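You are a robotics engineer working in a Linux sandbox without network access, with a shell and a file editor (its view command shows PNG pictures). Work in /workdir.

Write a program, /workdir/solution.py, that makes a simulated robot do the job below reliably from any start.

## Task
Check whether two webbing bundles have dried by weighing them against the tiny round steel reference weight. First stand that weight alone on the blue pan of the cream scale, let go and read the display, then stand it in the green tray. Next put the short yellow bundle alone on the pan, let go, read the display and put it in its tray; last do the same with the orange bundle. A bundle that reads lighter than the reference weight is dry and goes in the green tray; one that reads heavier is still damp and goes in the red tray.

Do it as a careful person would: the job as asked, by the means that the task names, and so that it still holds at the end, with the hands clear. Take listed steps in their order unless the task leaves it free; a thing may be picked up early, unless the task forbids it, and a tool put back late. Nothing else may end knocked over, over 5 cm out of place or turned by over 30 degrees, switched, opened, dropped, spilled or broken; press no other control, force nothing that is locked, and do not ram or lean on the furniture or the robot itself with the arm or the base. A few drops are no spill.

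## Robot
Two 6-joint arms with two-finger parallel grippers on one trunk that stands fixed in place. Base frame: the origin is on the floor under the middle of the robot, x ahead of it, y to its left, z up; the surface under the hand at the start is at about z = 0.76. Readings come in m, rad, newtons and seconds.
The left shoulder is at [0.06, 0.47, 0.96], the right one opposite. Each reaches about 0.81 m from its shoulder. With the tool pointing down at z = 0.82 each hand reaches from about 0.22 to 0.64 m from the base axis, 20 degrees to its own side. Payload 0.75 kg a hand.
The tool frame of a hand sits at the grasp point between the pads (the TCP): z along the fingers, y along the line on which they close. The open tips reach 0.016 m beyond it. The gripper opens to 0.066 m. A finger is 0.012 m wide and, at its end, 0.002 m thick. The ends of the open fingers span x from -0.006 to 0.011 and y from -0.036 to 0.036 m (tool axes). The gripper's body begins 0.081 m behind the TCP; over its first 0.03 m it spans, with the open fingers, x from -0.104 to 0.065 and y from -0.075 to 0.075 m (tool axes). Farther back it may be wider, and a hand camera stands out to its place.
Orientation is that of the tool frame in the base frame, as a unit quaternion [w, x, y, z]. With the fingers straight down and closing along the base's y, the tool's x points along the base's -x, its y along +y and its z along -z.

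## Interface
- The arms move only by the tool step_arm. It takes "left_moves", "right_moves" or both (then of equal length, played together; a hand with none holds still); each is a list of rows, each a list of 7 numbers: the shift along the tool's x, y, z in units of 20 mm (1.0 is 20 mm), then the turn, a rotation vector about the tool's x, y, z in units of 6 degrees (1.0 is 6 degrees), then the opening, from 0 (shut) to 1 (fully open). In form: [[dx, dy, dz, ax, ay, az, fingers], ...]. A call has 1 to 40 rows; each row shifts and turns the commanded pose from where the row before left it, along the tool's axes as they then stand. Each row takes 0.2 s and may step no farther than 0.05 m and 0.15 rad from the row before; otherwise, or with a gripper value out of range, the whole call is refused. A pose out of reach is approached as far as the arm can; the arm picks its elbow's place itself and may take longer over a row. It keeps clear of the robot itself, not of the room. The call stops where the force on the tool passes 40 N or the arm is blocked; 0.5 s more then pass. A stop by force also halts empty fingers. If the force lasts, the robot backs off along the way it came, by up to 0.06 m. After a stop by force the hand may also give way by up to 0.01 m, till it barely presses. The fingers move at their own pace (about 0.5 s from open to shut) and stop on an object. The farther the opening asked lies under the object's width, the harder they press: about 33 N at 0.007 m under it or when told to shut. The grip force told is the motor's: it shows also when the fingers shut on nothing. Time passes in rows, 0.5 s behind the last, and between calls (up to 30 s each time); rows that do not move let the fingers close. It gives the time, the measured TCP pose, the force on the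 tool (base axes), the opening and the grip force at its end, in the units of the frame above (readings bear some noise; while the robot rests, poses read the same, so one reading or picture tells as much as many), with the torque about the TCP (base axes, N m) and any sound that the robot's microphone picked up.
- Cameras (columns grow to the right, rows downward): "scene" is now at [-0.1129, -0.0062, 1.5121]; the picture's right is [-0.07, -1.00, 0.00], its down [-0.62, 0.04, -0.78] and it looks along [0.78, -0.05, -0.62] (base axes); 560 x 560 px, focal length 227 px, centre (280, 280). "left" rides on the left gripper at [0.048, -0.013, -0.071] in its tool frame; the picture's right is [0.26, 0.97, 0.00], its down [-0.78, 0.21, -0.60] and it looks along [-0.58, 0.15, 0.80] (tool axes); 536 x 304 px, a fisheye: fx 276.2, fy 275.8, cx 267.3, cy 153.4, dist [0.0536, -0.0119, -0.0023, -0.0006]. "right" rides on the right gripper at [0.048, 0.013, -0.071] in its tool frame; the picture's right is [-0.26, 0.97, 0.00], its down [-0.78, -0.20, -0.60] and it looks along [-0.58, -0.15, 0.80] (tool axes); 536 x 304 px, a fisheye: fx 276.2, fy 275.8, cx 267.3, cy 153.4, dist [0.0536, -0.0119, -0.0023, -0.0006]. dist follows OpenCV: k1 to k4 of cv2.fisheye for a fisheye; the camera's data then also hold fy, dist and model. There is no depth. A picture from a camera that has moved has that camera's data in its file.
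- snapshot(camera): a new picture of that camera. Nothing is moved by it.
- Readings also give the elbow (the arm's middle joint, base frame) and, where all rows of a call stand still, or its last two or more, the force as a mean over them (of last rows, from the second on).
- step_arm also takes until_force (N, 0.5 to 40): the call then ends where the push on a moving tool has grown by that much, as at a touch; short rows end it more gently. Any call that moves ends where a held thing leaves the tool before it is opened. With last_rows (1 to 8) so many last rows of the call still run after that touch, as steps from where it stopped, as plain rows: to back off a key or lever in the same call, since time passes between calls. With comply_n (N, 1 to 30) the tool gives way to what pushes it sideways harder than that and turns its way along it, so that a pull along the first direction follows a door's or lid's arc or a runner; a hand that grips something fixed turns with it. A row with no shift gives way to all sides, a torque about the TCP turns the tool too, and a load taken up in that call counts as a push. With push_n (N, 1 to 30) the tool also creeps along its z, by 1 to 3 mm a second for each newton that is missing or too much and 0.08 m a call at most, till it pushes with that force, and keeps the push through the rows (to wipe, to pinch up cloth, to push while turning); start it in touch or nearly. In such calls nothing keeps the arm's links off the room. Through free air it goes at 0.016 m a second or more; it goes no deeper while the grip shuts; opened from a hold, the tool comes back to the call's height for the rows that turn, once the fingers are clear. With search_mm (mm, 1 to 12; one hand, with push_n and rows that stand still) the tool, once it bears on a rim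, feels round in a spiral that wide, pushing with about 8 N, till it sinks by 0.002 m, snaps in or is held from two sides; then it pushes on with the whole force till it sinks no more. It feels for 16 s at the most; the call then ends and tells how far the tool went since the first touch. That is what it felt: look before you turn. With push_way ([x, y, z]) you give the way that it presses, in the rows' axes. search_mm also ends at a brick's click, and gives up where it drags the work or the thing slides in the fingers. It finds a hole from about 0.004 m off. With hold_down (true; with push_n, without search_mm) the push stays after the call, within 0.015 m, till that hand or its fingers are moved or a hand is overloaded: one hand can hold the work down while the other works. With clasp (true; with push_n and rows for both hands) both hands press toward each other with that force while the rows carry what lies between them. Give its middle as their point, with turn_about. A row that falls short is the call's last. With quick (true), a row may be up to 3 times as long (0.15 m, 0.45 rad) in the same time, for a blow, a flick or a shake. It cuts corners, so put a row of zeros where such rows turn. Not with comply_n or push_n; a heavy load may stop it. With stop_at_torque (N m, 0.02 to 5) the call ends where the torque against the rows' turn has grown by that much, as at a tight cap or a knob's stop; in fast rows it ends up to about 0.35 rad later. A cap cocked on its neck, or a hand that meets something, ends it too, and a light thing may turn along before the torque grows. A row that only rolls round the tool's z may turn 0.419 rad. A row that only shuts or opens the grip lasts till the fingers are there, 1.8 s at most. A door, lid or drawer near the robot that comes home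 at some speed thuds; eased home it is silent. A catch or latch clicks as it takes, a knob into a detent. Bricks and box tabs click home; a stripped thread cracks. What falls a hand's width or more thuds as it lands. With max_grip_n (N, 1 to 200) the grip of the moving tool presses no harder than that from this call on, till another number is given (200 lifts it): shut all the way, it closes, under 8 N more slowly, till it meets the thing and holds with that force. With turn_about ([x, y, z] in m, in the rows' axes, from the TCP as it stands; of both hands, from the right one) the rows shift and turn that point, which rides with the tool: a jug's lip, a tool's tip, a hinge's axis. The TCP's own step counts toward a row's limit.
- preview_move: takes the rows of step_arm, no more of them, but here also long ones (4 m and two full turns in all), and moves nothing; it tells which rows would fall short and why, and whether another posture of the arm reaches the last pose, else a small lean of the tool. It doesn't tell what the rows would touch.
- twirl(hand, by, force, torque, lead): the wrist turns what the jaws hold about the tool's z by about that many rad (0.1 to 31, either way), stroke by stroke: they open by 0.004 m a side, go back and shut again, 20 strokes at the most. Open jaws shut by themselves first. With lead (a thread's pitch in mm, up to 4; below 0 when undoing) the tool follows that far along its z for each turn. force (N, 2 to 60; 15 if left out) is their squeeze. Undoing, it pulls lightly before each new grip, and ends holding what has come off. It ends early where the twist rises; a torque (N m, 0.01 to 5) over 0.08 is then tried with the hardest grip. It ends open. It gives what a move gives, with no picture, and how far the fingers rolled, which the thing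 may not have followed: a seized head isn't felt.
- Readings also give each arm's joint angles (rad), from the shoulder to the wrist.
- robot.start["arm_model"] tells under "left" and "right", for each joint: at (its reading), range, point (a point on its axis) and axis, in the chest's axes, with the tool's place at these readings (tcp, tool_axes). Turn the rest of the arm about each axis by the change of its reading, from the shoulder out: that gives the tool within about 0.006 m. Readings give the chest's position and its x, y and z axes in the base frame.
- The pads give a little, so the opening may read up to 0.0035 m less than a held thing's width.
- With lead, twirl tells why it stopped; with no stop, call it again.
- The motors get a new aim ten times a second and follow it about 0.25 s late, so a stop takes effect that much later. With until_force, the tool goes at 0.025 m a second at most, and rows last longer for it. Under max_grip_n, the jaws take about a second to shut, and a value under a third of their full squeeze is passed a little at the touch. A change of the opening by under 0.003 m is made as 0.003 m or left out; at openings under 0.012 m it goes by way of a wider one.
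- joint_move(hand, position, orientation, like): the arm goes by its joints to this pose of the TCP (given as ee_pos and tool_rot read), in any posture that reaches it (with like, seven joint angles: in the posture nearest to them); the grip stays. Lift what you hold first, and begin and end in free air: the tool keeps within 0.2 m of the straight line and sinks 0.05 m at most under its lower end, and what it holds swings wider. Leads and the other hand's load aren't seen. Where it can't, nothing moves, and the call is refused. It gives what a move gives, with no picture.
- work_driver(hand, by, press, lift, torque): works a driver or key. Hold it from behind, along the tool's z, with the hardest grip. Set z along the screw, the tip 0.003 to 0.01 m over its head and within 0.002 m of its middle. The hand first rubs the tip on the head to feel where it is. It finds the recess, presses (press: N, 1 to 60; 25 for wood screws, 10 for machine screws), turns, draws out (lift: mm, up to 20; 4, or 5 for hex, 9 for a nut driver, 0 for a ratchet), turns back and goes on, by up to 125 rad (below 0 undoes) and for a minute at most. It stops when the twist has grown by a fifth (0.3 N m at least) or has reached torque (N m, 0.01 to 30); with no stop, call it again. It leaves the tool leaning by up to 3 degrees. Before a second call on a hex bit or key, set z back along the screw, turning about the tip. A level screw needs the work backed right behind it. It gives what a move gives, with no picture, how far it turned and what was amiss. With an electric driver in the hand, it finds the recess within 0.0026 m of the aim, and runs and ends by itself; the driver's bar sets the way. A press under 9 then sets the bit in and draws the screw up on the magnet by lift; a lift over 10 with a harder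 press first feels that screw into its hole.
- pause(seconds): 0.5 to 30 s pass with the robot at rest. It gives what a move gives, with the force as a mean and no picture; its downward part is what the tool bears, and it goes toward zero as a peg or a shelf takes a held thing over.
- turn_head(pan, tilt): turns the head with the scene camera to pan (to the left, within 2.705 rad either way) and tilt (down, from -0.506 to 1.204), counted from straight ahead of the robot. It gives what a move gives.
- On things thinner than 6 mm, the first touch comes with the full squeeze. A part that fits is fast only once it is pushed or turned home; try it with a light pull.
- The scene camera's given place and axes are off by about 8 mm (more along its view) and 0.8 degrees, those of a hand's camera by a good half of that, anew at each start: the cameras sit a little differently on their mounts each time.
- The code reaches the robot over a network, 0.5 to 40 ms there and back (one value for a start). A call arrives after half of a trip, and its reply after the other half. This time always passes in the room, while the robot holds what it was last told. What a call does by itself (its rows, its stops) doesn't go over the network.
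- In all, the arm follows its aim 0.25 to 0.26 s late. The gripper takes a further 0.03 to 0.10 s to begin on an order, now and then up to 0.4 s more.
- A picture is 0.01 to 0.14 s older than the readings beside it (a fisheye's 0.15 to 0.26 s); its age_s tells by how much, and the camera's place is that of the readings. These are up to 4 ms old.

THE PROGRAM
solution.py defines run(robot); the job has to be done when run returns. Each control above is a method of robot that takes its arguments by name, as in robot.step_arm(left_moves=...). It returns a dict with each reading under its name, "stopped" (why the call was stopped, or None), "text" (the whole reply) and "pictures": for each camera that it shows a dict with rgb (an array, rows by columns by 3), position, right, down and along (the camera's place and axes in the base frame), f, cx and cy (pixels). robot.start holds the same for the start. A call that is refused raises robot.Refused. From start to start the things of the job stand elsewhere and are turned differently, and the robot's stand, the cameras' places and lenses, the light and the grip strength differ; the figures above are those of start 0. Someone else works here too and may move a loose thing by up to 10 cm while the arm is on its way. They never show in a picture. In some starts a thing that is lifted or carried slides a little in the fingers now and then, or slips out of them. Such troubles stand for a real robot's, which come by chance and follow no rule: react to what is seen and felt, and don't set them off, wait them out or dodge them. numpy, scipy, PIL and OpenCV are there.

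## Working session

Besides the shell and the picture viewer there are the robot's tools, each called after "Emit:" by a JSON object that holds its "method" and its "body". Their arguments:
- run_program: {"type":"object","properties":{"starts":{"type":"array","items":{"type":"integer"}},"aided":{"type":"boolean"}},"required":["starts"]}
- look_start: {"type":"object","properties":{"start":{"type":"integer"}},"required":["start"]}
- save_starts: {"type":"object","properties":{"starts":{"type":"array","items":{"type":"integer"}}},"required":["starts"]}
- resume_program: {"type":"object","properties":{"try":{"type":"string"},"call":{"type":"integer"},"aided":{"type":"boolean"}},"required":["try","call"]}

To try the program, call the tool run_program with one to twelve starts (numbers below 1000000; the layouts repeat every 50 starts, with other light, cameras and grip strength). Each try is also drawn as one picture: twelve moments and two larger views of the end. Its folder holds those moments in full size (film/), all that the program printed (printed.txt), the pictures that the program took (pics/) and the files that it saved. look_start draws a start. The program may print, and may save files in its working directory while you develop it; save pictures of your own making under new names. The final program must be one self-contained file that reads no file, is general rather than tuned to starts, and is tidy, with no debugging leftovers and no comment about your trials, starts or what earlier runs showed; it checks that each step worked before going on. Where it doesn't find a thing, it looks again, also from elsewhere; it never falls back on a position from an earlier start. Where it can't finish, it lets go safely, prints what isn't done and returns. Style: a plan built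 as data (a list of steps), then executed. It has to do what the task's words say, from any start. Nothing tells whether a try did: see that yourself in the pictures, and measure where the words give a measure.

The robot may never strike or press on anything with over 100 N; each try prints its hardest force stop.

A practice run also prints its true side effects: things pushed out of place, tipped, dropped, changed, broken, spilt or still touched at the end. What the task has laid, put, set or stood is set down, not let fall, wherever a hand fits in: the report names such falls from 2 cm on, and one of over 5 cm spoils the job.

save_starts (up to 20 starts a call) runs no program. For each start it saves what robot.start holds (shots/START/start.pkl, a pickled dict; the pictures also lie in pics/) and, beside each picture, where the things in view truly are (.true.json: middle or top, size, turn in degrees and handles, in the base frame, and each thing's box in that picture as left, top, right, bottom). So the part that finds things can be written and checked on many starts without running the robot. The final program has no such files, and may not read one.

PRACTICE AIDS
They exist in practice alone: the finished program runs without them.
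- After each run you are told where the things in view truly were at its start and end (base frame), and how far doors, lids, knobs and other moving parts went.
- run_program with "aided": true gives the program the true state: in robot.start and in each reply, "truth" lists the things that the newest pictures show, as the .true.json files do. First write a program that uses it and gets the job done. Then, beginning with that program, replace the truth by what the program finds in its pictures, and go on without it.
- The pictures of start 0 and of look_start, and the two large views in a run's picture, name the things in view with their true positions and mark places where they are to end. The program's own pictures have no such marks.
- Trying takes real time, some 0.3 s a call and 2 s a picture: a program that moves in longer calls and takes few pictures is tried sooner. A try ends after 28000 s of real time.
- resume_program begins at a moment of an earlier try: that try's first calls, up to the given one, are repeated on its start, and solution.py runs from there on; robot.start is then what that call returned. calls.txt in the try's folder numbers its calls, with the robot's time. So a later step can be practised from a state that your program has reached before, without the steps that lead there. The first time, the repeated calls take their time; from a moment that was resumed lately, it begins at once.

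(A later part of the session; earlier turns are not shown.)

```bash
cd /workdir; cat src/c_*.py src/d_*.py
```

```text
# ------------------------------------------------------------------ pictures

class Picture:
    """One picture with its lens, and the posture of the arm that took it."""

    def __init__(self, camera, data, joints=None, opening=None):
        self.camera, self.joints, self.opening = camera, joints, opening
        self.rgb = np.ascontiguousarray(data["rgb"], np.uint8)
        axes = Rotation.from_matrix(np.array([data["right"], data["down"], data["along"]]).T).as_matrix()
        self.given_pose = frame(data["position"], axes)
        self.focal = np.array([data["f"], data.get("fy", data["f"])])
        self.centre = np.array([data["cx"], data["cy"]])
        self.bulge = np.r_[np.array(data["dist"])[::-1], 1.0] if data.get("model") == "fisheye" else None
        self.size = np.array(self.rgb.shape[1::-1])

    def project(self, points):
        """Pixels of points in the camera's frame."""
        if self.bulge is None:
            return self.centre + self.focal * points[..., :2] / np.maximum(points[..., 2:], 1e-6)
        radius = np.maximum(np.linalg.norm(points[..., :2], axis=-1, keepdims=True), 1e-9)
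        angle = np.minimum(np.arctan2(radius, points[..., 2:]), 1.5)
        return self.centre + self.focal * points[..., :2] * angle * np.polyval(self.bulge, angle ** 2) / radius

    def rays(self, pixels):
        """Unit directions of pixels in the camera's frame."""
        flat = (pixels - self.centre) / self.focal
        if self.bulge is None:
            return unit(np.c_[flat, np.ones(len(flat))])
        angle = radius = np.linalg.norm(flat, axis=1)
        for _ in range(6):
            angle = radius / np.polyval(self.bulge, angle ** 2)
        return np.c_[unit(flat) * np.sin(angle)[:, None], np.cos(angle)]

    def shows(self, pixels, margin=2):
        return np.all((pixels >= margin) & (pixels <= self.size - 1 - margin), axis=-1)

    @staticmethod
    def sample(image, pixels):
        """Values of an image at a table (rows by columns by 2) of pixels; zero outside."""
        pixels = np.clip(pixels, -9, 9999).astype(np.float32)
        return cv2.remap(image, pixels[..., 0], pixels[..., 1], cv2.INTER_LINEAR)

    @cached_property
    def smooth(self):
        return cv2.GaussianBlur(self.rgb.astype(np.float32), (0, 0), 0.7)

    @cached_property
    def hsv(self):
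        return cv2.cvtColor(self.smooth, cv2.COLOR_RGB2HSV) * np.float32([1, 255, 1])

    def coloured(self, name):
        """Mask of a colour, centred on the hue that its most vivid pixels have in this light."""
        hue, leeway, least_saturation = COLOUR[name]
        off = (self.hsv[..., 0] - hue + 180) % 360 - 180
        strong = (self.hsv[..., 1] > least_saturation) & (self.hsv[..., 2] > 40)
        vividness = cv2.erode(np.ptp(self.smooth, axis=2) * (strong & (np.abs(off) < leeway)), np.ones((3, 3)))
        vivid = vividness > max(0.75 * vividness.max(), 80)
        if vivid.sum() > 20:
            off = off - np.median(off[vivid])
        return cv2.morphologyEx((strong & (np.abs(off) < leeway)).astype(np.uint8), cv2.MORPH_OPEN, np.ones((3, 3)))

    def hull(self, points, margin=0):
        """Mask of the convex hull of points in the camera's frame, grown by a margin in pixels."""
        mask = np.zeros(self.rgb.shape[:2], np.uint8)
        corners = cv2.convexHull(np.round(np.clip(self.project(points), -3000, 3000)).astype(np.int32))
        return cv2.dilate(cv2.fillConvexPoly(mask, corners, 1), np.ones((2 * margin + 1,) * 2)) > 0

    @cached_property
    def _gradients(self):
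        """Colour gradients as a doubled-angle vector, their squared size, and the size that grain alone gives."""
        gx, gy = (cv2.Sobel(self.smooth, cv2.CV_32F, *order) / 8 for order in ((1, 0), (0, 1)))
        xx, yy, xy = (gx * gx).sum(2), (gy * gy).sum(2), (gx * gy).sum(2)
        return np.dstack([xx - yy, 2 * xy]), xx + yy, float(np.sqrt(np.percentile(xx + yy, 30)))

    @property
    def grain(self):
        return max(self._gradients[2], 0.6)

    @cached_property
    def edge_field(self):
        """Direction of the edges as a doubled-angle vector whose length nears 1 on a clear edge."""
        doubled, power, _ = self._gradients
        return doubled / (power + (5 * self.grain) ** 2)[..., None]


class Outline:
    """Sharp edges of a thing, as points with a direction, in the thing's frame. They may fall into groups."""

    def __init__(self, points, directions, groups=0):
        self.points, self.directions, self.groups = points, unit(directions), groups + np.zeros(len(points), int)

    @classmethod
    def of_groups(cls, *parts):
        whole = sum(parts[1:], parts[0])
        return cls(whole.points, whole.directions, np.repeat(range(len(parts)), [len(part.points) for part in parts]))

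    @classmethod
    def of_lines(cls, lines, spacing):
        points, directions = [], []
        for a, b in lines:
            count = max(4, round(np.linalg.norm(b - a) / spacing))
            points += [a + (b - a) * (k + 0.5) / count for k in range(count)]
            directions += [b - a] * count
        return cls(np.array(points), np.array(directions))

    @classmethod
    def of_polygons(cls, polygons, spacing):
        return cls.of_lines([line for p in polygons for line in zip(p, np.roll(p, 1, axis=0))], spacing)

    @classmethod
    def of_ring(cls, ring, arc, count):
        """The part of a ring (radius, height) round the z axis that lies within an arc to either side of +x."""
        angles = arc * np.linspace(-0.95, 0.95, count)
        x, y = np.cos(angles), np.sin(angles)
        return cls(np.c_[ring[0] * x, ring[0] * y, ring[1] + 0 * x], np.c_[-y, x, 0 * x])

    @classmethod
    def of_streaks(cls, low, high, angles, count):
        """Lines that run from one ring to another, at these angles from +x."""
        angles, shares = grid(angles, (np.arange(count) + 0.5) / count).T
        a, b = (np.c_[radius * np.cos(angles), radius * np.sin(angles), z + 0 * angles] for radius, z in (low, high))
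        return cls(a + (b - a) * shares[:, None], b - a)

    def __add__(self, other):
        return Outline(np.vstack([self.points, other.points]), np.vstack([self.directions, other.directions]))

    def moved(self, pose):
        return Outline(placed(pose, self.points), self.directions @ pose[:3, :3].T, self.groups)

    def part(self, chosen):
        return Outline(self.points[chosen], self.directions[chosen], self.groups[chosen])

    def seen(self, picture, views):
        """Pixels and normals of the edges, for frames of the thing in the camera's frame."""
        pixels = picture.project(placed(views, self.points))
        along = unit(picture.project(placed(views, self.points + 1e-4 * self.directions)) - pixels)
        return pixels, along[..., ::-1] * [-1, 1]

    def match(self, picture, views):
        """For each of many views, how well the picture has every group of these edges: 0 by chance, 1 at best."""
        members, scores = self.groups[:, None] == np.unique(self.groups), []
        for batch in np.array_split(views, len(views) // 4000 + 1):
            pixels, normals = self.seen(picture, batch)
            field, (nx, ny) = picture.sample(picture.edge_field, pixels), np.moveaxis(normals, -1, 0)
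            scores.append((field[..., 0] * (nx * nx - ny * ny) + field[..., 1] * 2 * nx * ny) @ members / members.sum(0))
        return np.exp(np.log(np.maximum(np.vstack(scores), 0.01)).mean(1))

    def search(self, picture, views, *stages):
        """The best view and its match. Each stage tries its steps from the best views so far."""
        scores = self.match(picture, views)
        for steps in stages:
            views = (views[np.argsort(-scores)[:30], None] @ steps).reshape(-1, 4, 4)
            scores = self.match(picture, views)
        return views[np.argmax(scores)], scores.max()

    def misfit(self, picture, view, reach):
        """Pair the edges with those in the picture; gives their distances in pixels as a function of the view."""
        pixels, normals = self.seen(picture, view)
        offsets = span(reach, 0.2)
        probes = pixels[:, None] + offsets[:, None] * normals[:, None]
        contrast = np.linalg.norm(picture.sample(picture.smooth, probes + normals[:, None])
                                  - picture.sample(picture.smooth, probes - normals[:, None]), axis=-1)
        best = np.argmax(contrast * (1 - 0.3 * (offsets / reach) ** 2), axis=1)
        found = pixels + offsets[best, None] * normals
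        clear = ((contrast.max(1) > 7 * picture.grain) & (np.abs(offsets[best]) < reach - 0.1)
                 & picture.shows(pixels, reach + 2))
        points, found, normals = self.points[clear], found[clear], normals[clear]
        return lambda view: ((picture.project(placed(view, points)) - found) * normals).sum(1)


def outside_box(rays, view, corners):
    """Angles by which rays miss a box with these eight corners; negative for those that meet it."""
    seen = placed(view, corners)
    planes = unit(np.cross(seen[BOX_EDGES[:, 0]], seen[BOX_EDGES[:, 1]]))
    planes = np.vstack([planes, -planes])
    planes = planes[(planes @ seen.T).max(1) < 1e-9]
    return (rays @ planes.T).max(1) if len(planes) else np.ones(len(rays))


def box_corners(length, width, height, inset=0.0):
    """Corners of a box whose underside may be drawn in all round."""
    return np.array([[x * (length / 2 - inset * (1 - z)), y * (width / 2 - inset * (1 - z)), z * height]
                     for x, y, z in product((-1, 1), (-1, 1), (0, 1))])


BOX_EDGES = np.array([(k, k | bit) for k in range(8) for bit in (1, 2, 4) if not k & bit])
CORNERS = {name: box_corners(*shape) for name, shape in SHOWN.items()}
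EDGES = {name: box_edges(*bounds(size)) for name, size in SIZE.items()}
FINGERS = Outline.of_lines([(a * [1, side, 1], b * [1, side, 1]) for side in (1, -1)
                            for a, b in zip(FINGER_OUTLINE, FINGER_OUTLINE[1:])], 0.0025)
PAN = PAN_MIDDLE + np.array([[1, 1, 0], [1, -1, 0], [-1, -1, 0], [-1, 1, 0]]) * np.r_[PAN_HALF, 0]
SCALE_TOP = Outline.of_polygons([PAN, PANEL, DISPLAY], 0.02)
SCALE_FRONT = Outline.of_polygons([DISPLAY], 0.006)
# The weight for a viewer toward +x. Its polished faces mirror the room as streaks that run along them.
WEIGHT_RIMS = Outline.of_ring(KNOB, np.pi, 20) + Outline.of_ring(RIM, 1.9, 20)
WEIGHT_TOP = WEIGHT_RIMS + Outline.of_ring(FOOT, 1.2, 6) + Outline.of_streaks(RIM, COLLAR, np.linspace(-1.8, 1.8, 16), 1)
WEIGHT_SIDE = Outline.of_groups(
    Outline.of_ring(FOOT, 1.0, 10),
    Outline.of_ring(RIM, 1.2, 10) + Outline.of_ring(KNOB, 1.2, 6),
    Outline.of_streaks(FOOT, RIM, np.linspace(-0.9, 0.9, 10), 3),
    Outline.of_streaks(COLLAR, NECK, np.linspace(-1.4, 1.4, 5), 2) + Outline.of_streaks(NECK, KNOB, [-1.57, 1.57], 3))
WEIGHT_FLANK = Outline.of_streaks(FOOT + [0, 0.002], RIM - [0, 0.002], np.linspace(-1.1, 1.1, 23), 6).points


# ------------------------------------------------------------------ what is known, and how well

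class Belief:
    """A Kalman filter over where things stand, how the cameras sit, and how far the joints are off their readings."""

    PARTS = HANDS + ("left camera", "right camera", "scene camera") + tuple(SIZE)
    SLOT = {name: np.arange(6 * k, 6 * k + 6) for k, name in enumerate(PARTS)}
    SETTLED = np.array([0.004, 0.004, 0.0004, 0.004, 0.004, 0.06])
    GLIMPSED = np.array([0.012, 0.012, 0.0004, 0.004, 0.004, 0.1])
    SHIFTED = np.array([0.05, 0.05, 0.0004, 0.004, 0.004, 0.5])
    ASKEW = np.array([0.04, 0.04, 0.04, 0.4, 0.4, 0.4])
    CREEPING = np.array([0.0005, 0.0005, 0.0, 0.0, 0.0, 0.004])
    SLIDING = np.array([0.003, 0.003, 0.003, 0.05, 0.05, 0.05])

    def __init__(self):
        self.mean, self.covariance = np.zeros(6 * len(self.PARTS)), np.eye(6 * len(self.PARTS))
        self.base, self.holder, self.clutter = {}, {}, []
        self.on_side, self.leaning = dict.fromkeys(SIZE, False), dict.fromkeys(SIZE, False)
        for hand in HANDS:
            self.reset(hand, None, JOINT_ERROR)
        self.reset("scene camera", np.eye(4), [0.006, 0.006, 0.012, 0.012, 0.012, 0.012])

    def copy(self):
        return copy.deepcopy(self)

    def reset(self, name, pose, spread, holder=None):
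        """Forget a part and start anew from a pose; that of a held thing is given in its holder's tool frame."""
        slot = self.SLOT[name]
        self.base[name], self.holder[name], self.mean[slot] = pose, holder, 0
        self.covariance[slot], self.covariance[:, slot] = 0, 0
        self.loosen(name, spread)

    def loosen(self, name, spread):
        """Grow less sure of a part. The weight is round, so its turn about its own axis is left alone."""
        if name in LOADS:
            spread = np.abs(spread.reshape(2, 3) @ posture(name, self.on_side[name])[:3, :3]).ravel()
        if name == "weight":
            spread[5] = 1e-5
        self.covariance[self.SLOT[name], self.SLOT[name]] += np.square(spread)

    def supposing(self, name, pose, spread=SHIFTED, leaning=False):
        """The belief that a thing has come to rest near this pose: flat on the surface under it, or leaning."""
        result = self.copy()
        if name in BUNDLES:
            middle = shift(z=SIZE[name][2] / 2)
            if pose[2, 1] + pose[2, 2] < 0:
                pose = pose @ middle @ turn("x", np.pi) @ inverse(middle)
            result.on_side[name], result.leaning[name] = bool(pose[2, 1] > pose[2, 2]), leaning
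        elif name == "weight":
            result.on_side[name] = bool(pose[2, 2] < 0.7)
        if not leaning:
            rest = posture(name, result.on_side[name])
            if name == "weight":
                spot, ahead = placed(pose, inverse(rest)[None, :3, 3] * [0, 0, 1])[0], pose[:2, 2] + [1e-9, 0]
            else:
                spot, ahead = middle_of(name, pose), pose[:2, 0]
            level = self.level(spot) if name in LOADS else TABLE_Z
            pose = shift(*spot[:2], level) @ turn("z", np.arctan2(ahead[1], ahead[0])) @ rest
        result.reset(name, pose, spread)
        return result

    def forget(self, name):
        self.base.pop(name, None)

    def knows(self, name):
        return name in self.base

    def pose(self, name, mean=None):
        return self.base[name] @ nudge((self.mean if mean is None else mean)[self.SLOT[name]])

    def footing(self, name):
        """Frame of the face that a thing rests on."""
        return self.pose(name) @ inverse(posture(name, self.on_side[name]))

    def joint_errors(self, hand):
        return self.mean[self.SLOT[hand]]

    def camera(self, picture, mean=None):
        """Frame of the camera that took a picture."""
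        mean = self.mean if mean is None else mean
        pose = self.pose(picture.camera + " camera", mean)
        if picture.camera == "scene":
            return picture.given_pose @ pose
        return forward(picture.camera, picture.joints + mean[self.SLOT[picture.camera]]) @ pose

    def _rides_along(self, picture, name):
        return name == "fingers" or self.holder[name] == picture.camera

    def view(self, picture, name, mean=None):
        """Frame of a thing, or of the camera's own fingers, in the camera's frame."""
        pose = np.eye(4) if name == "fingers" else self.pose(name, mean)
        if self._rides_along(picture, name):
            return inverse(self.pose(picture.camera + " camera", mean)) @ pose
        return inverse(self.camera(picture, mean)) @ pose

    def refined(self, picture, name, misfit, noise, tolerances):
        """The belief that best explains a misfit (pixels, as a function of the view), and what that costs.

        All pixels together count like a dozen independent ones with the given noise; those beyond
        the tolerance, which shrinks from round to round, count for little.
        """
        parts = [picture.camera + " camera"] + [name] * (name != "fingers")
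        if picture.camera != "scene" and not self._rides_along(picture, name):
            parts.append(picture.camera)
        slots = np.concatenate([self.SLOT[part] for part in parts])
        gain = self.covariance[:, slots] @ inverse(np.linalg.cholesky(self.covariance[np.ix_(slots, slots)])).T
        z, identity, small = np.zeros(len(slots)), np.eye(len(slots)), 1e-5
        for tolerance in tolerances:
            mean = self.mean + gain @ z
            view = self.view(picture, name, mean)
            errors = misfit(view)
            by_view = np.array([misfit(view @ nudge(small * axis)) - errors for axis in np.eye(6)]).T / small
            steps = inverse(view) @ [self.view(picture, name, mean + small * column) for column in gain.T] / small
            slopes = by_view @ steps[:, [0, 1, 2, 2, 0, 1], [3, 3, 3, 1, 2, 0]].T
            worth = min(1.0, 12 / max(len(errors), 1)) / noise ** 2
            weights = worth / (1 + (errors / tolerance) ** 2)
            curvature = identity + slopes.T @ (weights[:, None] * slopes)
            z = z - np.linalg.solve(curvature, z + slopes.T @ (weights * errors))
        result = self.copy()
        result.mean = self.mean + gain @ z
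        result.covariance = self.covariance - gain @ (identity - inverse(curvature)) @ gain.T
        errors = misfit(result.view(picture, name))
        return result, z @ z + worth * tolerance ** 2 * np.log1p((errors / tolerance) ** 2).sum()

    def touched(self, hand, joints, height):
        """Learn from a touch that the tool, at these joint readings, truly has this height."""
        slot, small = self.SLOT[hand], 1e-5
        heights = forward(hand, joints + self.mean[slot] + small * np.eye(7, 6, -1))[:, 2, 3]
        slopes = (heights[1:] - heights[0]) / small
        link = self.covariance[:, slot] @ slopes
        gain = link / (slopes @ link[slot] + 0.003 ** 2)
        self.mean = self.mean + gain * (height - heights[0])
        self.covariance = self.covariance - np.outer(gain, link)

    def on_level(self, picture, pixels, height):
        """Where the rays of pixels meet a level plane; far away for those that do not."""
        camera = self.camera(picture)
        rays = picture.rays(pixels) @ camera[:3, :3].T
        return camera[:3, 3] + rays * ((height - camera[2, 3]) / np.minimum(rays[:, 2], -1e-3))[:, None]

    def covers(self, place, points):
        """Whether points lie over the scale's pan or a tray."""
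        if not self.knows(place):
            return np.zeros(np.shape(points)[:-1], bool)
        pose = self.pose(place)
        local = (points[..., :2] - pose[:2, 3]) @ pose[:2, :2]
        middle, half = (PAN_MIDDLE[:2], PAN_HALF) if place == "scale" else (0, SIZE[place][:2] / 2)
        return np.all(np.abs(local - middle) < half, axis=-1)

    def level(self, points):
        """Height of the surface that a thing rests on at these points."""
        return np.select([self.covers(place, points) for place in LEVEL], list(LEVEL.values()), TABLE_Z)

    def resting_at(self, picture, name, pixels, rise):
        """Where a thing may rest in plain sight if its part of this height shows at these pixels; and at which."""
        eye, spots, indices = self.camera(picture)[:3, 3], [], []
        for level in {TABLE_Z, *LEVEL.values()}:
            points = self.on_level(picture, pixels, level + rise) - [0, 0, rise]
            near = picture.camera == "scene" or np.linalg.norm(points - eye, axis=1) < HAND_SIGHT
            indices.append(np.flatnonzero((self.level(points) == level) & in_workspace(points) & near))
            spots.append(points[indices[-1]])
        spots, indices = np.vstack(spots), np.concatenate(indices)
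        plain = self.leeway(picture, spots + [0, 0, rise], (name,), 0.0) > -0.008
        return spots[plain], indices[plain]

    def leeway(self, picture, points, without, short):
        """How far the lines of sight to points pass from other things, up to a little short of the points."""
        back = unit(self.camera(picture)[:3, 3] - points)
        sights = np.linspace(points + short * back, points + 0.16 * back, 17, axis=1)
        return Room(self, without + ("table",)).gap(sights, enough=0.02)
```

```bash
cd /workdir; cat src/e_*.py
```

```text
# ------------------------------------------------------------------ finding things in pictures
# Each see_... function returns an improved belief, or None if the picture does not show the thing.

# A fit that costs more than this does not agree with what was believed.
SURPRISE = 25


def pixels_of(mask):
    return np.argwhere(mask)[:, ::-1].astype(float)


def behind_fingers(belief, picture):
    """Mask of what a hand camera's own fingers hide."""
    if picture.camera == "scene":
        return np.zeros(picture.rgb.shape[:2], bool)
    view = belief.view(picture, "fingers")
    left, right = (picture.hull(placed(view, finger_points(picture.opening, side)), 5) for side in (1, -1))
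    return left | right


def behind_hand(belief, picture):
    """Mask of what the fingers hide, together with what they hold."""
    held = [name for name in LOADS if belief.holder.get(name) == picture.camera]
    return np.any([behind_fingers(belief, picture)]
                  + [picture.hull(placed(belief.view(picture, name), EDGES[name]), 5) for name in held], axis=0)


def see_outline(belief, picture, name, outline, first_view, noise):
    """Fit edges, starting from a view that a search has found. Gives the belief, its cost and the share that fits."""
    result, view = belief, first_view
    for reach in (4, 2.5, 2):
        misfit = outline.misfit(picture, view, reach)
        result, cost = belief.refined(picture, name, misfit, noise, (30, 4, 1.5, 0.8))
        view = result.view(picture, name)
    return result, cost, np.sum(np.abs(misfit(view)) < 1.2) / len(outline.points)


def see_fingers(belief, picture):
    """Learn how a hand camera sits from the outline of its open fingers."""
    offsets = grid(span(0.013, 0.0007), span(0.013, 0.0007), span(0.014, 0.002))
    found, _ = FINGERS.search(picture, shift(*offsets.T) @ belief.view(picture, "fingers"))
    result, _, share = see_outline(belief, picture, "fingers", FINGERS, found, 0.5)
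    return result if share > 0.75 else None


def find_scale(belief, picture):
    """Search the scene picture for the pan, panel and display of the scale."""
    x, y, yaw = grid(np.arange(0.42, 0.66, 0.007), span(0.3, 0.007), span(0.24, 0.04)).T
    camera = belief.camera(picture)
    found, _ = SCALE_TOP.search(picture, inverse(camera) @ shift(x, y, TABLE_Z) @ turn("z", yaw))
    result, _, share = see_outline(belief.supposing("scale", camera @ found), picture, "scale", SCALE_TOP, found, 0.7)
    return result if share > 0.55 else None


def see_display(belief, picture):
    x, y, z, yaw = grid(span(0.04, 0.002), span(0.04, 0.002), span(0.012, 0.006), span(0.12, 0.03)).T
    middle = shift(*DISPLAY.mean(0))
    steps = middle @ shift(x, y, z) @ turn("z", yaw) @ inverse(middle)
    found, _ = SCALE_FRONT.search(picture, belief.view(picture, "scale") @ steps)
    result, _, share = see_outline(belief, picture, "scale", SCALE_FRONT, found, 1.5)
    return result if share > 0.6 else None


def display_ink(belief, picture, across, down):
    """Darkness of the display, from 0 to 1, on a grid given in shares of its width and height."""
    points = (DISPLAY[0] + across[:, None] * (DISPLAY[1] - DISPLAY[0])
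              + down[:, None, None] * (DISPLAY[3] - DISPLAY[0]))
    grey = picture.sample(picture.smooth, picture.project(placed(belief.view(picture, "scale"), points))).mean(2)
    return (grey.max() - grey) / max(np.ptp(grey), 1.0)


def read_display(belief, picture):
    """The grams on the display, or None if they cannot be read with confidence."""
    across, down = np.linspace(0.07, 0.93, 200), np.linspace(0.13, 0.675, 11)
    inked = across[display_ink(belief, picture, across, down).max(0) > 0.55]
    count = round((np.ptp(inked) + 0.024 - UNIT_WIDTH) / DIGIT_PITCH) if len(inked) else 0
    left, digits = (1 - UNIT_WIDTH - count * DIGIT_PITCH) / 2, ""
    for k in range(count):
        cell = left + DIGIT_PITCH * (k + np.linspace(0.05, 0.95, 10))
        inks = np.array([display_ink(belief, picture, cell + du, down + dv).ravel()
                         for du, dv in grid(span(0.018, 0.006), span(0.05, 0.025))])
        likeness = (unit(inks - inks.mean(1, keepdims=True)) @ DIGITS.T).max(0)
        runner_up, best = np.argsort(likeness)[-2:]
        if likeness[best] < 0.75 or likeness[best] - likeness[runner_up] < 0.02:
            return None
        digits += str(best)
    return int(digits) if digits else None


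def digit_shapes():
    rows = [[[".+#".index(mark) for mark in cell] for cell in line.split()] for line in DIGIT_ART.strip().splitlines()]
    shapes = np.array([cv2.GaussianBlur(shape, (0, 0), 0.6).ravel() for shape in np.float64(rows).swapaxes(0, 1)])
    return unit(shapes - shapes.mean(1, keepdims=True))


DIGITS = digit_shapes()


def rim_rays(belief, picture, name, patch, hidden, slack):
    """Rays along the outer rim of a thing's patch, without its dents and without where something else cuts it off."""
    rim = np.vstack(cv2.findContours(patch.astype(np.uint8), cv2.RETR_EXTERNAL, cv2.CHAIN_APPROX_NONE)[0])[:, 0]
    rays = picture.rays(rim)
    facing = rays @ Rotation.align_vectors([rays.mean(0)], [[0, 0, 1]])[0].as_matrix()
    flat = (picture.focal[0] * facing[:, :2] / np.maximum(facing[:, 2:], 0.2)).astype(np.float32)
    hull = cv2.convexHull(flat)
    outer = np.array([cv2.pointPolygonTest(hull, point, True) for point in flat.tolist()]) < slack
    free = cv2.dilate(hidden.astype(np.uint8), np.ones((5, 5)))[rim[:, 1], rim[:, 0]] == 0
    tops = belief.on_level(picture, rim, placed(belief.pose(name), CORNERS[name])[:, 2].max())
    rays = rays[outer & free & picture.shows(rim) & (belief.leeway(picture, tops, (name, "clutter"), 0.035) > 0.012)]
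    return rays[::len(rays) // 200 + 1]


def fit_box(belief, picture, name, patch):
    """Fit a thing's box to the rim of a coloured patch. Gives the belief and its cost, if the patch suits the box."""
    focal, corners, hidden = picture.focal[0], CORNERS[name], behind_hand(belief, picture)
    noise = np.hypot(0.6, 0.001 * focal / np.linalg.norm(belief.view(picture, name)[:3, 3]))
    rays = rim_rays(belief, picture, name, patch, hidden, 2 * noise)
    if len(rays) < 25:
        return None, np.inf

    def misfit(view):
        return outside_box(rays, view, corners) * focal + 0.3

    result, cost = belief.refined(picture, name, misfit, noise, noise * np.array([30, 12, 6, 3, 2, 1.2, 1, 1]))
    view = result.view(picture, name)
    box = picture.hull(placed(view, box_edges(corners.min(0), corners.max(0)))) & ~hidden
    stray = np.mean(outside_box(picture.rays(pixels_of(patch)[::3]), view, corners) * focal > 2.5 * noise)
    fitting = np.mean(np.abs(misfit(view)) < 2 * noise)
    suits = stray < 0.05 and fitting > 0.5 and np.sum(patch & box) > 0.4 * box.sum()
    return (result, cost) if suits else (None, np.inf)


def blobs_of(belief, picture, name):
    """Masks of the blobs of a thing's colour, the largest and most vivid first."""
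    _, labels, stats, _ = cv2.connectedComponentsWithStats(picture.coloured(name) * ~behind_hand(belief, picture))
    merit = np.bincount(labels.ravel(), np.ptp(picture.smooth, axis=2).ravel() ** 4)
    return [labels == k for k in np.argsort(-merit)[:12] if k and stats[k, cv2.CC_STAT_AREA] >= 20]


def patches(belief, picture, name):
    """Blobs of a thing's colour that lie over the bench, each joined with those near it."""
    blobs = blobs_of(belief, picture, name)
    centres = np.array([pixels_of(blob).mean(0) for blob in blobs]).reshape(-1, 2)
    spots, taken = belief.on_level(picture, centres, TABLE_Z + 0.04), ~np.ones(len(blobs), bool)
    for seed in np.flatnonzero(in_workspace(spots) | (picture.camera != "scene"))[:4]:
        if not taken[seed]:
            near = (np.linalg.norm(spots - spots[seed], axis=1) < 0.85 * SIZE[name][0]) & ~taken
            taken |= near
            yield np.any([blobs[k] for k in np.flatnonzero(near) if blobs[k].sum() > 0.05 * blobs[seed].sum()], axis=0)


def rectangle_round(belief, picture, patch, height):
    """Frame of the rectangle round a patch, taken to lie at this height, with x along its longer side."""
    covered = belief.on_level(picture, pixels_of(patch), height)
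    middle, (one, other), angle = cv2.minAreaRect(covered[:, :2].astype(np.float32))
    return shift(*middle, height) @ turn("z", np.radians(angle + 90 * (one < other)))


def guesses(belief, picture, name):
    """Patches that may be a tray or a flat bundle, each with the rough poses that it suggests."""
    rise = SIZE[name][2] / 2
    for patch in patches(belief, picture, name):
        centre = pixels_of(patch).mean(0, keepdims=True)
        for level in [TABLE_Z] if name in TRAYS else belief.resting_at(picture, name, centre, rise)[0][:, 2]:
            pose = rectangle_round(belief, picture, patch, level + rise)
            for yaw in (0, np.pi / 2):
                yield patch, belief.supposing(name, pose @ turn("z", yaw))


def see_box(belief, picture, name, search=True):
    """Find a tray or bundle by its colour: where it is believed to be or, with a search, elsewhere."""
    best, least_cost = None, np.inf
    if belief.knows(name):
        near = picture.hull(placed(belief.view(picture, name), EDGES[name]), 12)
        blobs = [blob for blob in blobs_of(belief, picture, name) if near[blob].mean() > 0.6]
        best, least_cost = fit_box(belief, picture, name, np.any(blobs, axis=0)) if blobs else (None, np.inf)
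        if least_cost < SURPRISE or not search:
            return best if least_cost < SURPRISE else None
        least_cost -= 15
    for patch, guess in guesses(belief, picture, name):
        result, cost = fit_box(guess, picture, name, patch)
        if cost < least_cost:
            best, least_cost = result, cost
    return best


def band_outline(belief, picture, name):
    """The edges of a bundle's white band that should show: both long ones of its top, and the others."""
    view, on_side = belief.view(picture, name), belief.on_side[name]
    rest, (width, height) = posture(name, on_side), section(name, on_side)
    eye, others = (rest @ inverse(view))[:3, 3], [(1, 5), (3, 7)]
    if abs(eye[1]) > width / 2 + 0.1 * eye[2]:
        others += [(2, 6), (2, 3), (6, 7)] if eye[1] > 0 else [(0, 4), (0, 1), (4, 5)]
    corners = placed(inverse(rest), box_corners(BAND_LENGTH, width, height))
    outline = Outline.of_groups(*(Outline.of_lines(corners[np.array(lines)], 0.002)
                                  for lines in ([(1, 3)], [(5, 7)], others)))
    in_view = ~behind_fingers(belief, picture)
    return outline.part(picture.sample(np.float32(in_view), picture.project(placed(view, outline.points))[None])[0] > 0.9)


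def steps_around(view, pixel, turns):
    """Small steps from a view: by a pixel sideways, along the line of sight, and by these turns."""
    x, y, toward = grid(span(pixel, pixel), span(pixel, pixel), span(0.015, 0.005)).T
    offsets = np.c_[x, y, 0 * x] + toward[:, None] * unit(inverse(view)[:3, 3])
    return (shift(*offsets.T)[:, None] @ turns).reshape(-1, 4, 4)


def settle(belief, picture, name, found, fit):
    """Fit a thing that a search has found. If it cannot be where it was believed to be, it has been moved."""
    if belief.knows(name):
        result, cost, share = fit(belief)
        if share >= 0.5 and (cost < SURPRISE or belief.holder[name]):
            return result
        if belief.holder[name]:
            return None
    leaning = belief.leaning[name]
    spread = Belief.ASKEW if leaning else Belief.SHIFTED
    result, _, share = fit(belief.supposing(name, belief.camera(picture) @ found, spread, leaning))
    return result if share >= 0.5 else None


def fit_band(belief, picture, name, reach, yaws):
    """Fit a bundle's band within a reach, along the bundle, of where it is believed to be. Gives belief and match."""
    on_side = belief.on_side[name]
    top = inverse(posture(name, on_side)) @ shift(z=section(name, on_side)[1])
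    view, outline = belief.view(picture, name) @ top, band_outline(belief, picture, name)
    distance = np.linalg.norm(view[:3, 3])
    if len(outline.points) < 25 or distance > HAND_SIGHT:
        return None, 0.0
    pixel = distance / picture.focal[0]
    x, y, toward, yaw = grid(span(reach, 2 * pixel), span(0.014, 3 * pixel), [-0.09, 0, 0.09], yaws).T
    offsets = np.c_[x, y, 0 * x] + toward[:, None] * inverse(view)[:3, 3]
    twist, pitch, roll = grid(span(0.04, 0.04), span(0.15, 0.075) if belief.holder[name] else [0.0],
                              span(0.2, 0.1) if belief.leaning[name] else [0.0]).T
    face, match = outline.moved(inverse(top)).search(
        picture, view @ shift(*offsets.T) @ turn("z", yaw),
        steps_around(view, pixel, turn("z", twist) @ turn("y", pitch) @ turn("x", roll)))
    on, beside = (picture.project(placed(face, grid(xs, span(0.01, 0.005), [0.0])))
                  for xs in (span(0.009, 0.003), [-0.04, -0.03, -0.02, 0.02, 0.03, 0.04]))
    on, beside = on[None, picture.shows(on)], beside[None, picture.shows(beside)]
    if not on.size or not beside.size:
        return None, 0.0
    _, saturation, value = np.median(picture.sample(picture.hsv, on)[0], axis=0)
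    white = saturation < 80 and value > 0.6 * np.median(picture.sample(picture.hsv, beside)[0, :, 2])
    DEBUG.append((name[0], reach, round(float(match), 2), bool(white)))
    if match < 0.5 or not white or picture.sample(picture.coloured(name), beside).mean() < 0.25:
        return None, 0.0
    found = face @ inverse(top)
    return settle(belief, picture, name, found, lambda prior: see_outline(prior, picture, name, outline, found, 0.8)), match


def find_leaning(belief, picture, name):
    """Find a bundle however it is pitched and rolled: roughly by the rim of its colour, then by its band."""
    fits = []
    for patch in islice(patches(belief, picture, name), 1):
        level = belief.level(rectangle_round(belief, picture, patch, TABLE_Z + 0.06)[:3, 3])
        middle = rectangle_round(belief, picture, patch, min(level + 0.05, LEVEL["scale"] + 0.02))
        for pitch, roll in grid(span(0.6, 0.6), np.arange(4) * np.pi / 4):
            pose = middle @ turn("y", pitch) @ turn("x", roll) @ shift(z=-SIZE[name][2] / 2)
            fits.append(fit_box(belief.supposing(name, pose, Belief.ASKEW, leaning=True), picture, name, patch))
    best, best_score = None, -np.inf
    for rough, cost in sorted((fit for fit in fits if fit[0]), key=lambda fit: fit[1])[:6]:
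        result, match = fit_band(rough, picture, name, 0.016, [0.0])
        DEBUG.append(("lean", round(cost, 1), round(float(match), 2), result and np.round(np.degrees(np.arcsin(result.pose(name)[2, :2])))))
        if result and match - 0.02 * cost > best_score:
            best, best_score = result, match - 0.02 * cost
    return best


def see_bundle(belief, picture, name, search):
    """Find a bundle from close by its band: where it is believed to be or, with a search, wherever its colour shows."""
    result = fit_band(belief, picture, name, 0.016, span(0.08, 0.08))[0] if belief.knows(name) else None
    if search and not result:
        fits = (fit_band(guess, picture, name, 0.065, span(0.16, 0.08))[0] for _, guess in guesses(belief, picture, name))
        result = next(filter(None, fits), None)
    if search and not (result and see_box(result, picture, name, search=False)):
        result = find_leaning(belief, picture, name) or result
    if result and result.leaning[name] and not result.holder[name]:
        level = result.supposing(name, result.pose(name), Belief.GLIMPSED)
        if np.abs(placed(level.pose(name), CORNERS[name]) - placed(result.pose(name), CORNERS[name])).max() < 0.022:
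            return fit_band(level, picture, name, 0.016, span(0.08, 0.08))[0] or result
    return result


def crate_mask(belief, picture):
    scale = picture.hull(placed(belief.view(picture, "scale"), EDGES["scale"]), 5)
    return (cv2.dilate(picture.coloured("blue"), np.ones((5, 5))) > 0) & ~scale & ~behind_hand(belief, picture)


def find_clutter(belief, picture):
    """Least and greatest x and y of the gear beside the work, and of the blue crates in the scene picture."""
    crates = crate_mask(belief, picture)
    count, labels = cv2.connectedComponents(cv2.dilate(crates.astype(np.uint8), np.ones((7, 7))))
    edge = min(belief.pose(name)[1, 3] for name in TRAYS) - FREE_BESIDE_TRAY
    areas = [[(WORKSPACE[0, 0], edge - 0.4), (WORKSPACE[1, 0], edge)]]
    for k in range(1, count):
        spots = belief.on_level(picture, pixels_of(crates & (labels == k)), TABLE_Z)
        spots = spots[in_workspace(spots), :2]
        if len(spots) > 300:
            areas.append(np.percentile(spots, [0.5, 99.5], axis=0))
    return np.array(areas)


def see_crates(belief, picture):
    """Bring the crates' fronts forward to where a hand camera, from before them, shows their foot."""
    spots = belief.on_level(picture, pixels_of(crate_mask(belief, picture)), TABLE_Z)[:, :2]
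    result = belief.copy()
    for low, high in result.clutter[1:]:
        near = np.all((spots > low - [0.025, 0]) & (spots < high), axis=1)
        if near.sum() > 2000 and belief.camera(picture)[0, 3] < low[0] - 0.04:
            low[0] = min(low[0], np.percentile(spots[near, 0], 1))
    return result


def dark_spots(belief, picture):
    """Places where the scene picture has a small dark spot on the bare table, as the weight makes, likeliest first."""
    whiteness = picture.smooth.min(2)
    dip = cv2.morphologyEx(whiteness, cv2.MORPH_BLACKHAT, np.ones((9, 9))) * (np.ptp(picture.smooth, axis=2) < 45)
    dip = cv2.GaussianBlur(dip, (0, 0), 1.2)
    peaks = pixels_of((dip == cv2.dilate(dip, np.ones((7, 7)))) & (dip > 8))
    angles = np.linspace(0, 2 * np.pi, 16, endpoint=False)
    around = picture.sample(whiteness, peaks[:, None] + 8 * np.c_[np.cos(angles), np.sin(angles)])
    scores = picture.sample(dip, peaks[None])[0] * np.median(around, axis=1) ** 2
    spots, indices = belief.resting_at(picture, "weight", peaks, 0.02)
    bare = spots[:, 2] < TABLE_Z + 0.001
    return list(spots[bare][np.argsort(-scores[indices[bare]])])


def facing(views):
    """The turns about their own z that bring the x axes of these frames toward the camera."""
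    toward = inverse(views)[..., :3, 3]
    return turn("z", np.arctan2(toward[..., 1], toward[..., 0]))


def fit_weight(belief, picture, reach, least_match):
    """Fit the upright weight's rims within a reach of where it is believed to be."""
    view = belief.view(picture, "weight")
    if unit(inverse(view)[:3, 3])[2] < 0.45:
        return None
    pixel = np.linalg.norm(view[:3, 3]) / picture.focal[0]
    x, y = grid(span(reach, 2 * pixel), span(reach, 2 * pixel)).T
    found, match = WEIGHT_TOP.moved(facing(view)).search(picture, view @ shift(x, y), steps_around(view, pixel, np.eye(4)))
    DEBUG.append((reach, round(float(match), 2)))
    if match < least_match:
        return None
    rims = WEIGHT_RIMS.moved(facing(found))
    return settle(belief, picture, "weight", found, lambda prior: see_outline(prior, picture, "weight", rims, found, 0.8))


def every_other_pixel(picture):
    return grid(*(np.arange(0, size, 2) for size in picture.size))


def find_upright_weight(belief, picture):
    spots, _ = belief.resting_at(picture, "weight", every_other_pixel(picture), 0.03)
    if not len(spots):
        return None
    camera = belief.camera(picture)
    views = inverse(camera) @ shift(*spots.T)
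    found, _ = WEIGHT_TOP.search(picture, views @ facing(views))
    return fit_weight(belief.supposing("weight", camera @ found), picture, 0.004, 0.4)


def ripple(picture, views):
    """For views of the weight, how strongly its flank is streaked light and dark, as a share of white."""
    grey = picture.sample(picture.smooth, picture.project(placed(views, WEIGHT_FLANK))).min(-1)
    steps = np.diff(grey.reshape(len(views), -1, 6), axis=1)
    rising, falling = (np.maximum(way * steps.mean(2) - steps.std(2), 0).sum(1) for way in (1, -1))
    return np.minimum(rising, falling) / np.percentile(picture.smooth.min(2), 90)


def toppled_views(belief, picture):
    """Views of the weight on its side, wherever the picture has grey streaks; it lies along them, either way round."""
    camera, pixels = belief.camera(picture), every_other_pixel(picture)
    grey = cv2.blur(np.float32((picture.hsv[..., 1] < 70) & ~behind_fingers(belief, picture)), (9, 9))
    field = cv2.GaussianBlur(picture.edge_field, (0, 0), 5)
    pixels = pixels[((grey > 0.6) & (np.linalg.norm(field, axis=2) > 0.1))[pixels[:, 1], pixels[:, 0]]]
    spots, indices = belief.resting_at(picture, "weight", pixels, RIM[0])
    steep = unit(camera[:3, 3] - spots)[:, 2] > 0.6
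    spots, pixels = spots[steep], pixels[indices[steep]]
    across = np.arctan2(*field[pixels[:, 1], pixels[:, 0]].T[::-1]) / 2
    along = belief.on_level(picture, pixels + np.c_[-np.sin(across), np.cos(across)], spots[:, 2] + RIM[0]) - spots
    yaws = np.arctan2(along[:, 1], along[:, 0]) + [[0], [np.pi]]
    return (inverse(camera) @ shift(*spots.T) @ turn("z", yaws) @ posture("weight", True)).reshape(-1, 4, 4)


def find_toppled_weight(belief, picture):
    views = toppled_views(belief, picture)
    views = views @ facing(views)
    views = views[ripple(picture, views) > 0.08] if len(views) else views
    if not len(views):
        return None
    body = shift(z=RIM[1] / 2)
    stages = []
    for toward, aside, yaw in ((0.012, 0.0007, 0.06), (0.004, 0.0004, 0.025)):
        x, y, z, angle = grid(span(2 * toward, toward), span(aside, aside), span(aside, aside), span(2 * yaw, yaw)).T
        stages.append(body @ shift(x, y, z) @ turn("x", angle) @ inverse(body))
    found, match = WEIGHT_SIDE.search(picture, views, *stages)
    DEBUG.append(("side", round(float(match), 2), round(float(ripple(picture, found[None])[0]), 2)))
    if match < 0.26 or ripple(picture, found[None])[0] < 0.25:
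        return None
    ends = np.array([[0, 0, FOOT[1]], [0, 0, KNOB[1]]])

    def fit(prior):
        seen = picture.project(placed(found, ends))
        return *prior.refined(picture, "weight", lambda view: (picture.project(placed(view, ends)) - seen).ravel(),
                              2.0, (200, 100, 100)), 1.0

    if not (belief.knows("weight") and belief.on_side["weight"]):
        belief = belief.supposing("weight", belief.camera(picture) @ found)
    return settle(belief, picture, "weight", found, fit)


def see_weight(belief, picture, search):
    """Find the weight: as and where it is believed to be or, with a search, elsewhere and either way up."""
    if not belief.knows("weight"):
        result = None
    elif belief.on_side["weight"] and not belief.holder["weight"]:
        result = find_toppled_weight(belief, picture)
    else:
        result = fit_weight(belief, picture, 0.02, 0.34)
    if result or not search:
        return result
    return find_upright_weight(belief, picture) or find_toppled_weight(belief, picture)


def see(belief, picture, name, search):
    """Find a thing in a hand camera's picture."""
    if name == "scale":
        return see_display(belief, picture)
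    if name == "weight":
        return see_weight(belief, picture, search)
    return (see_box if name in TRAYS else see_bundle)(belief, picture, name, search)


DEBUG = []
```

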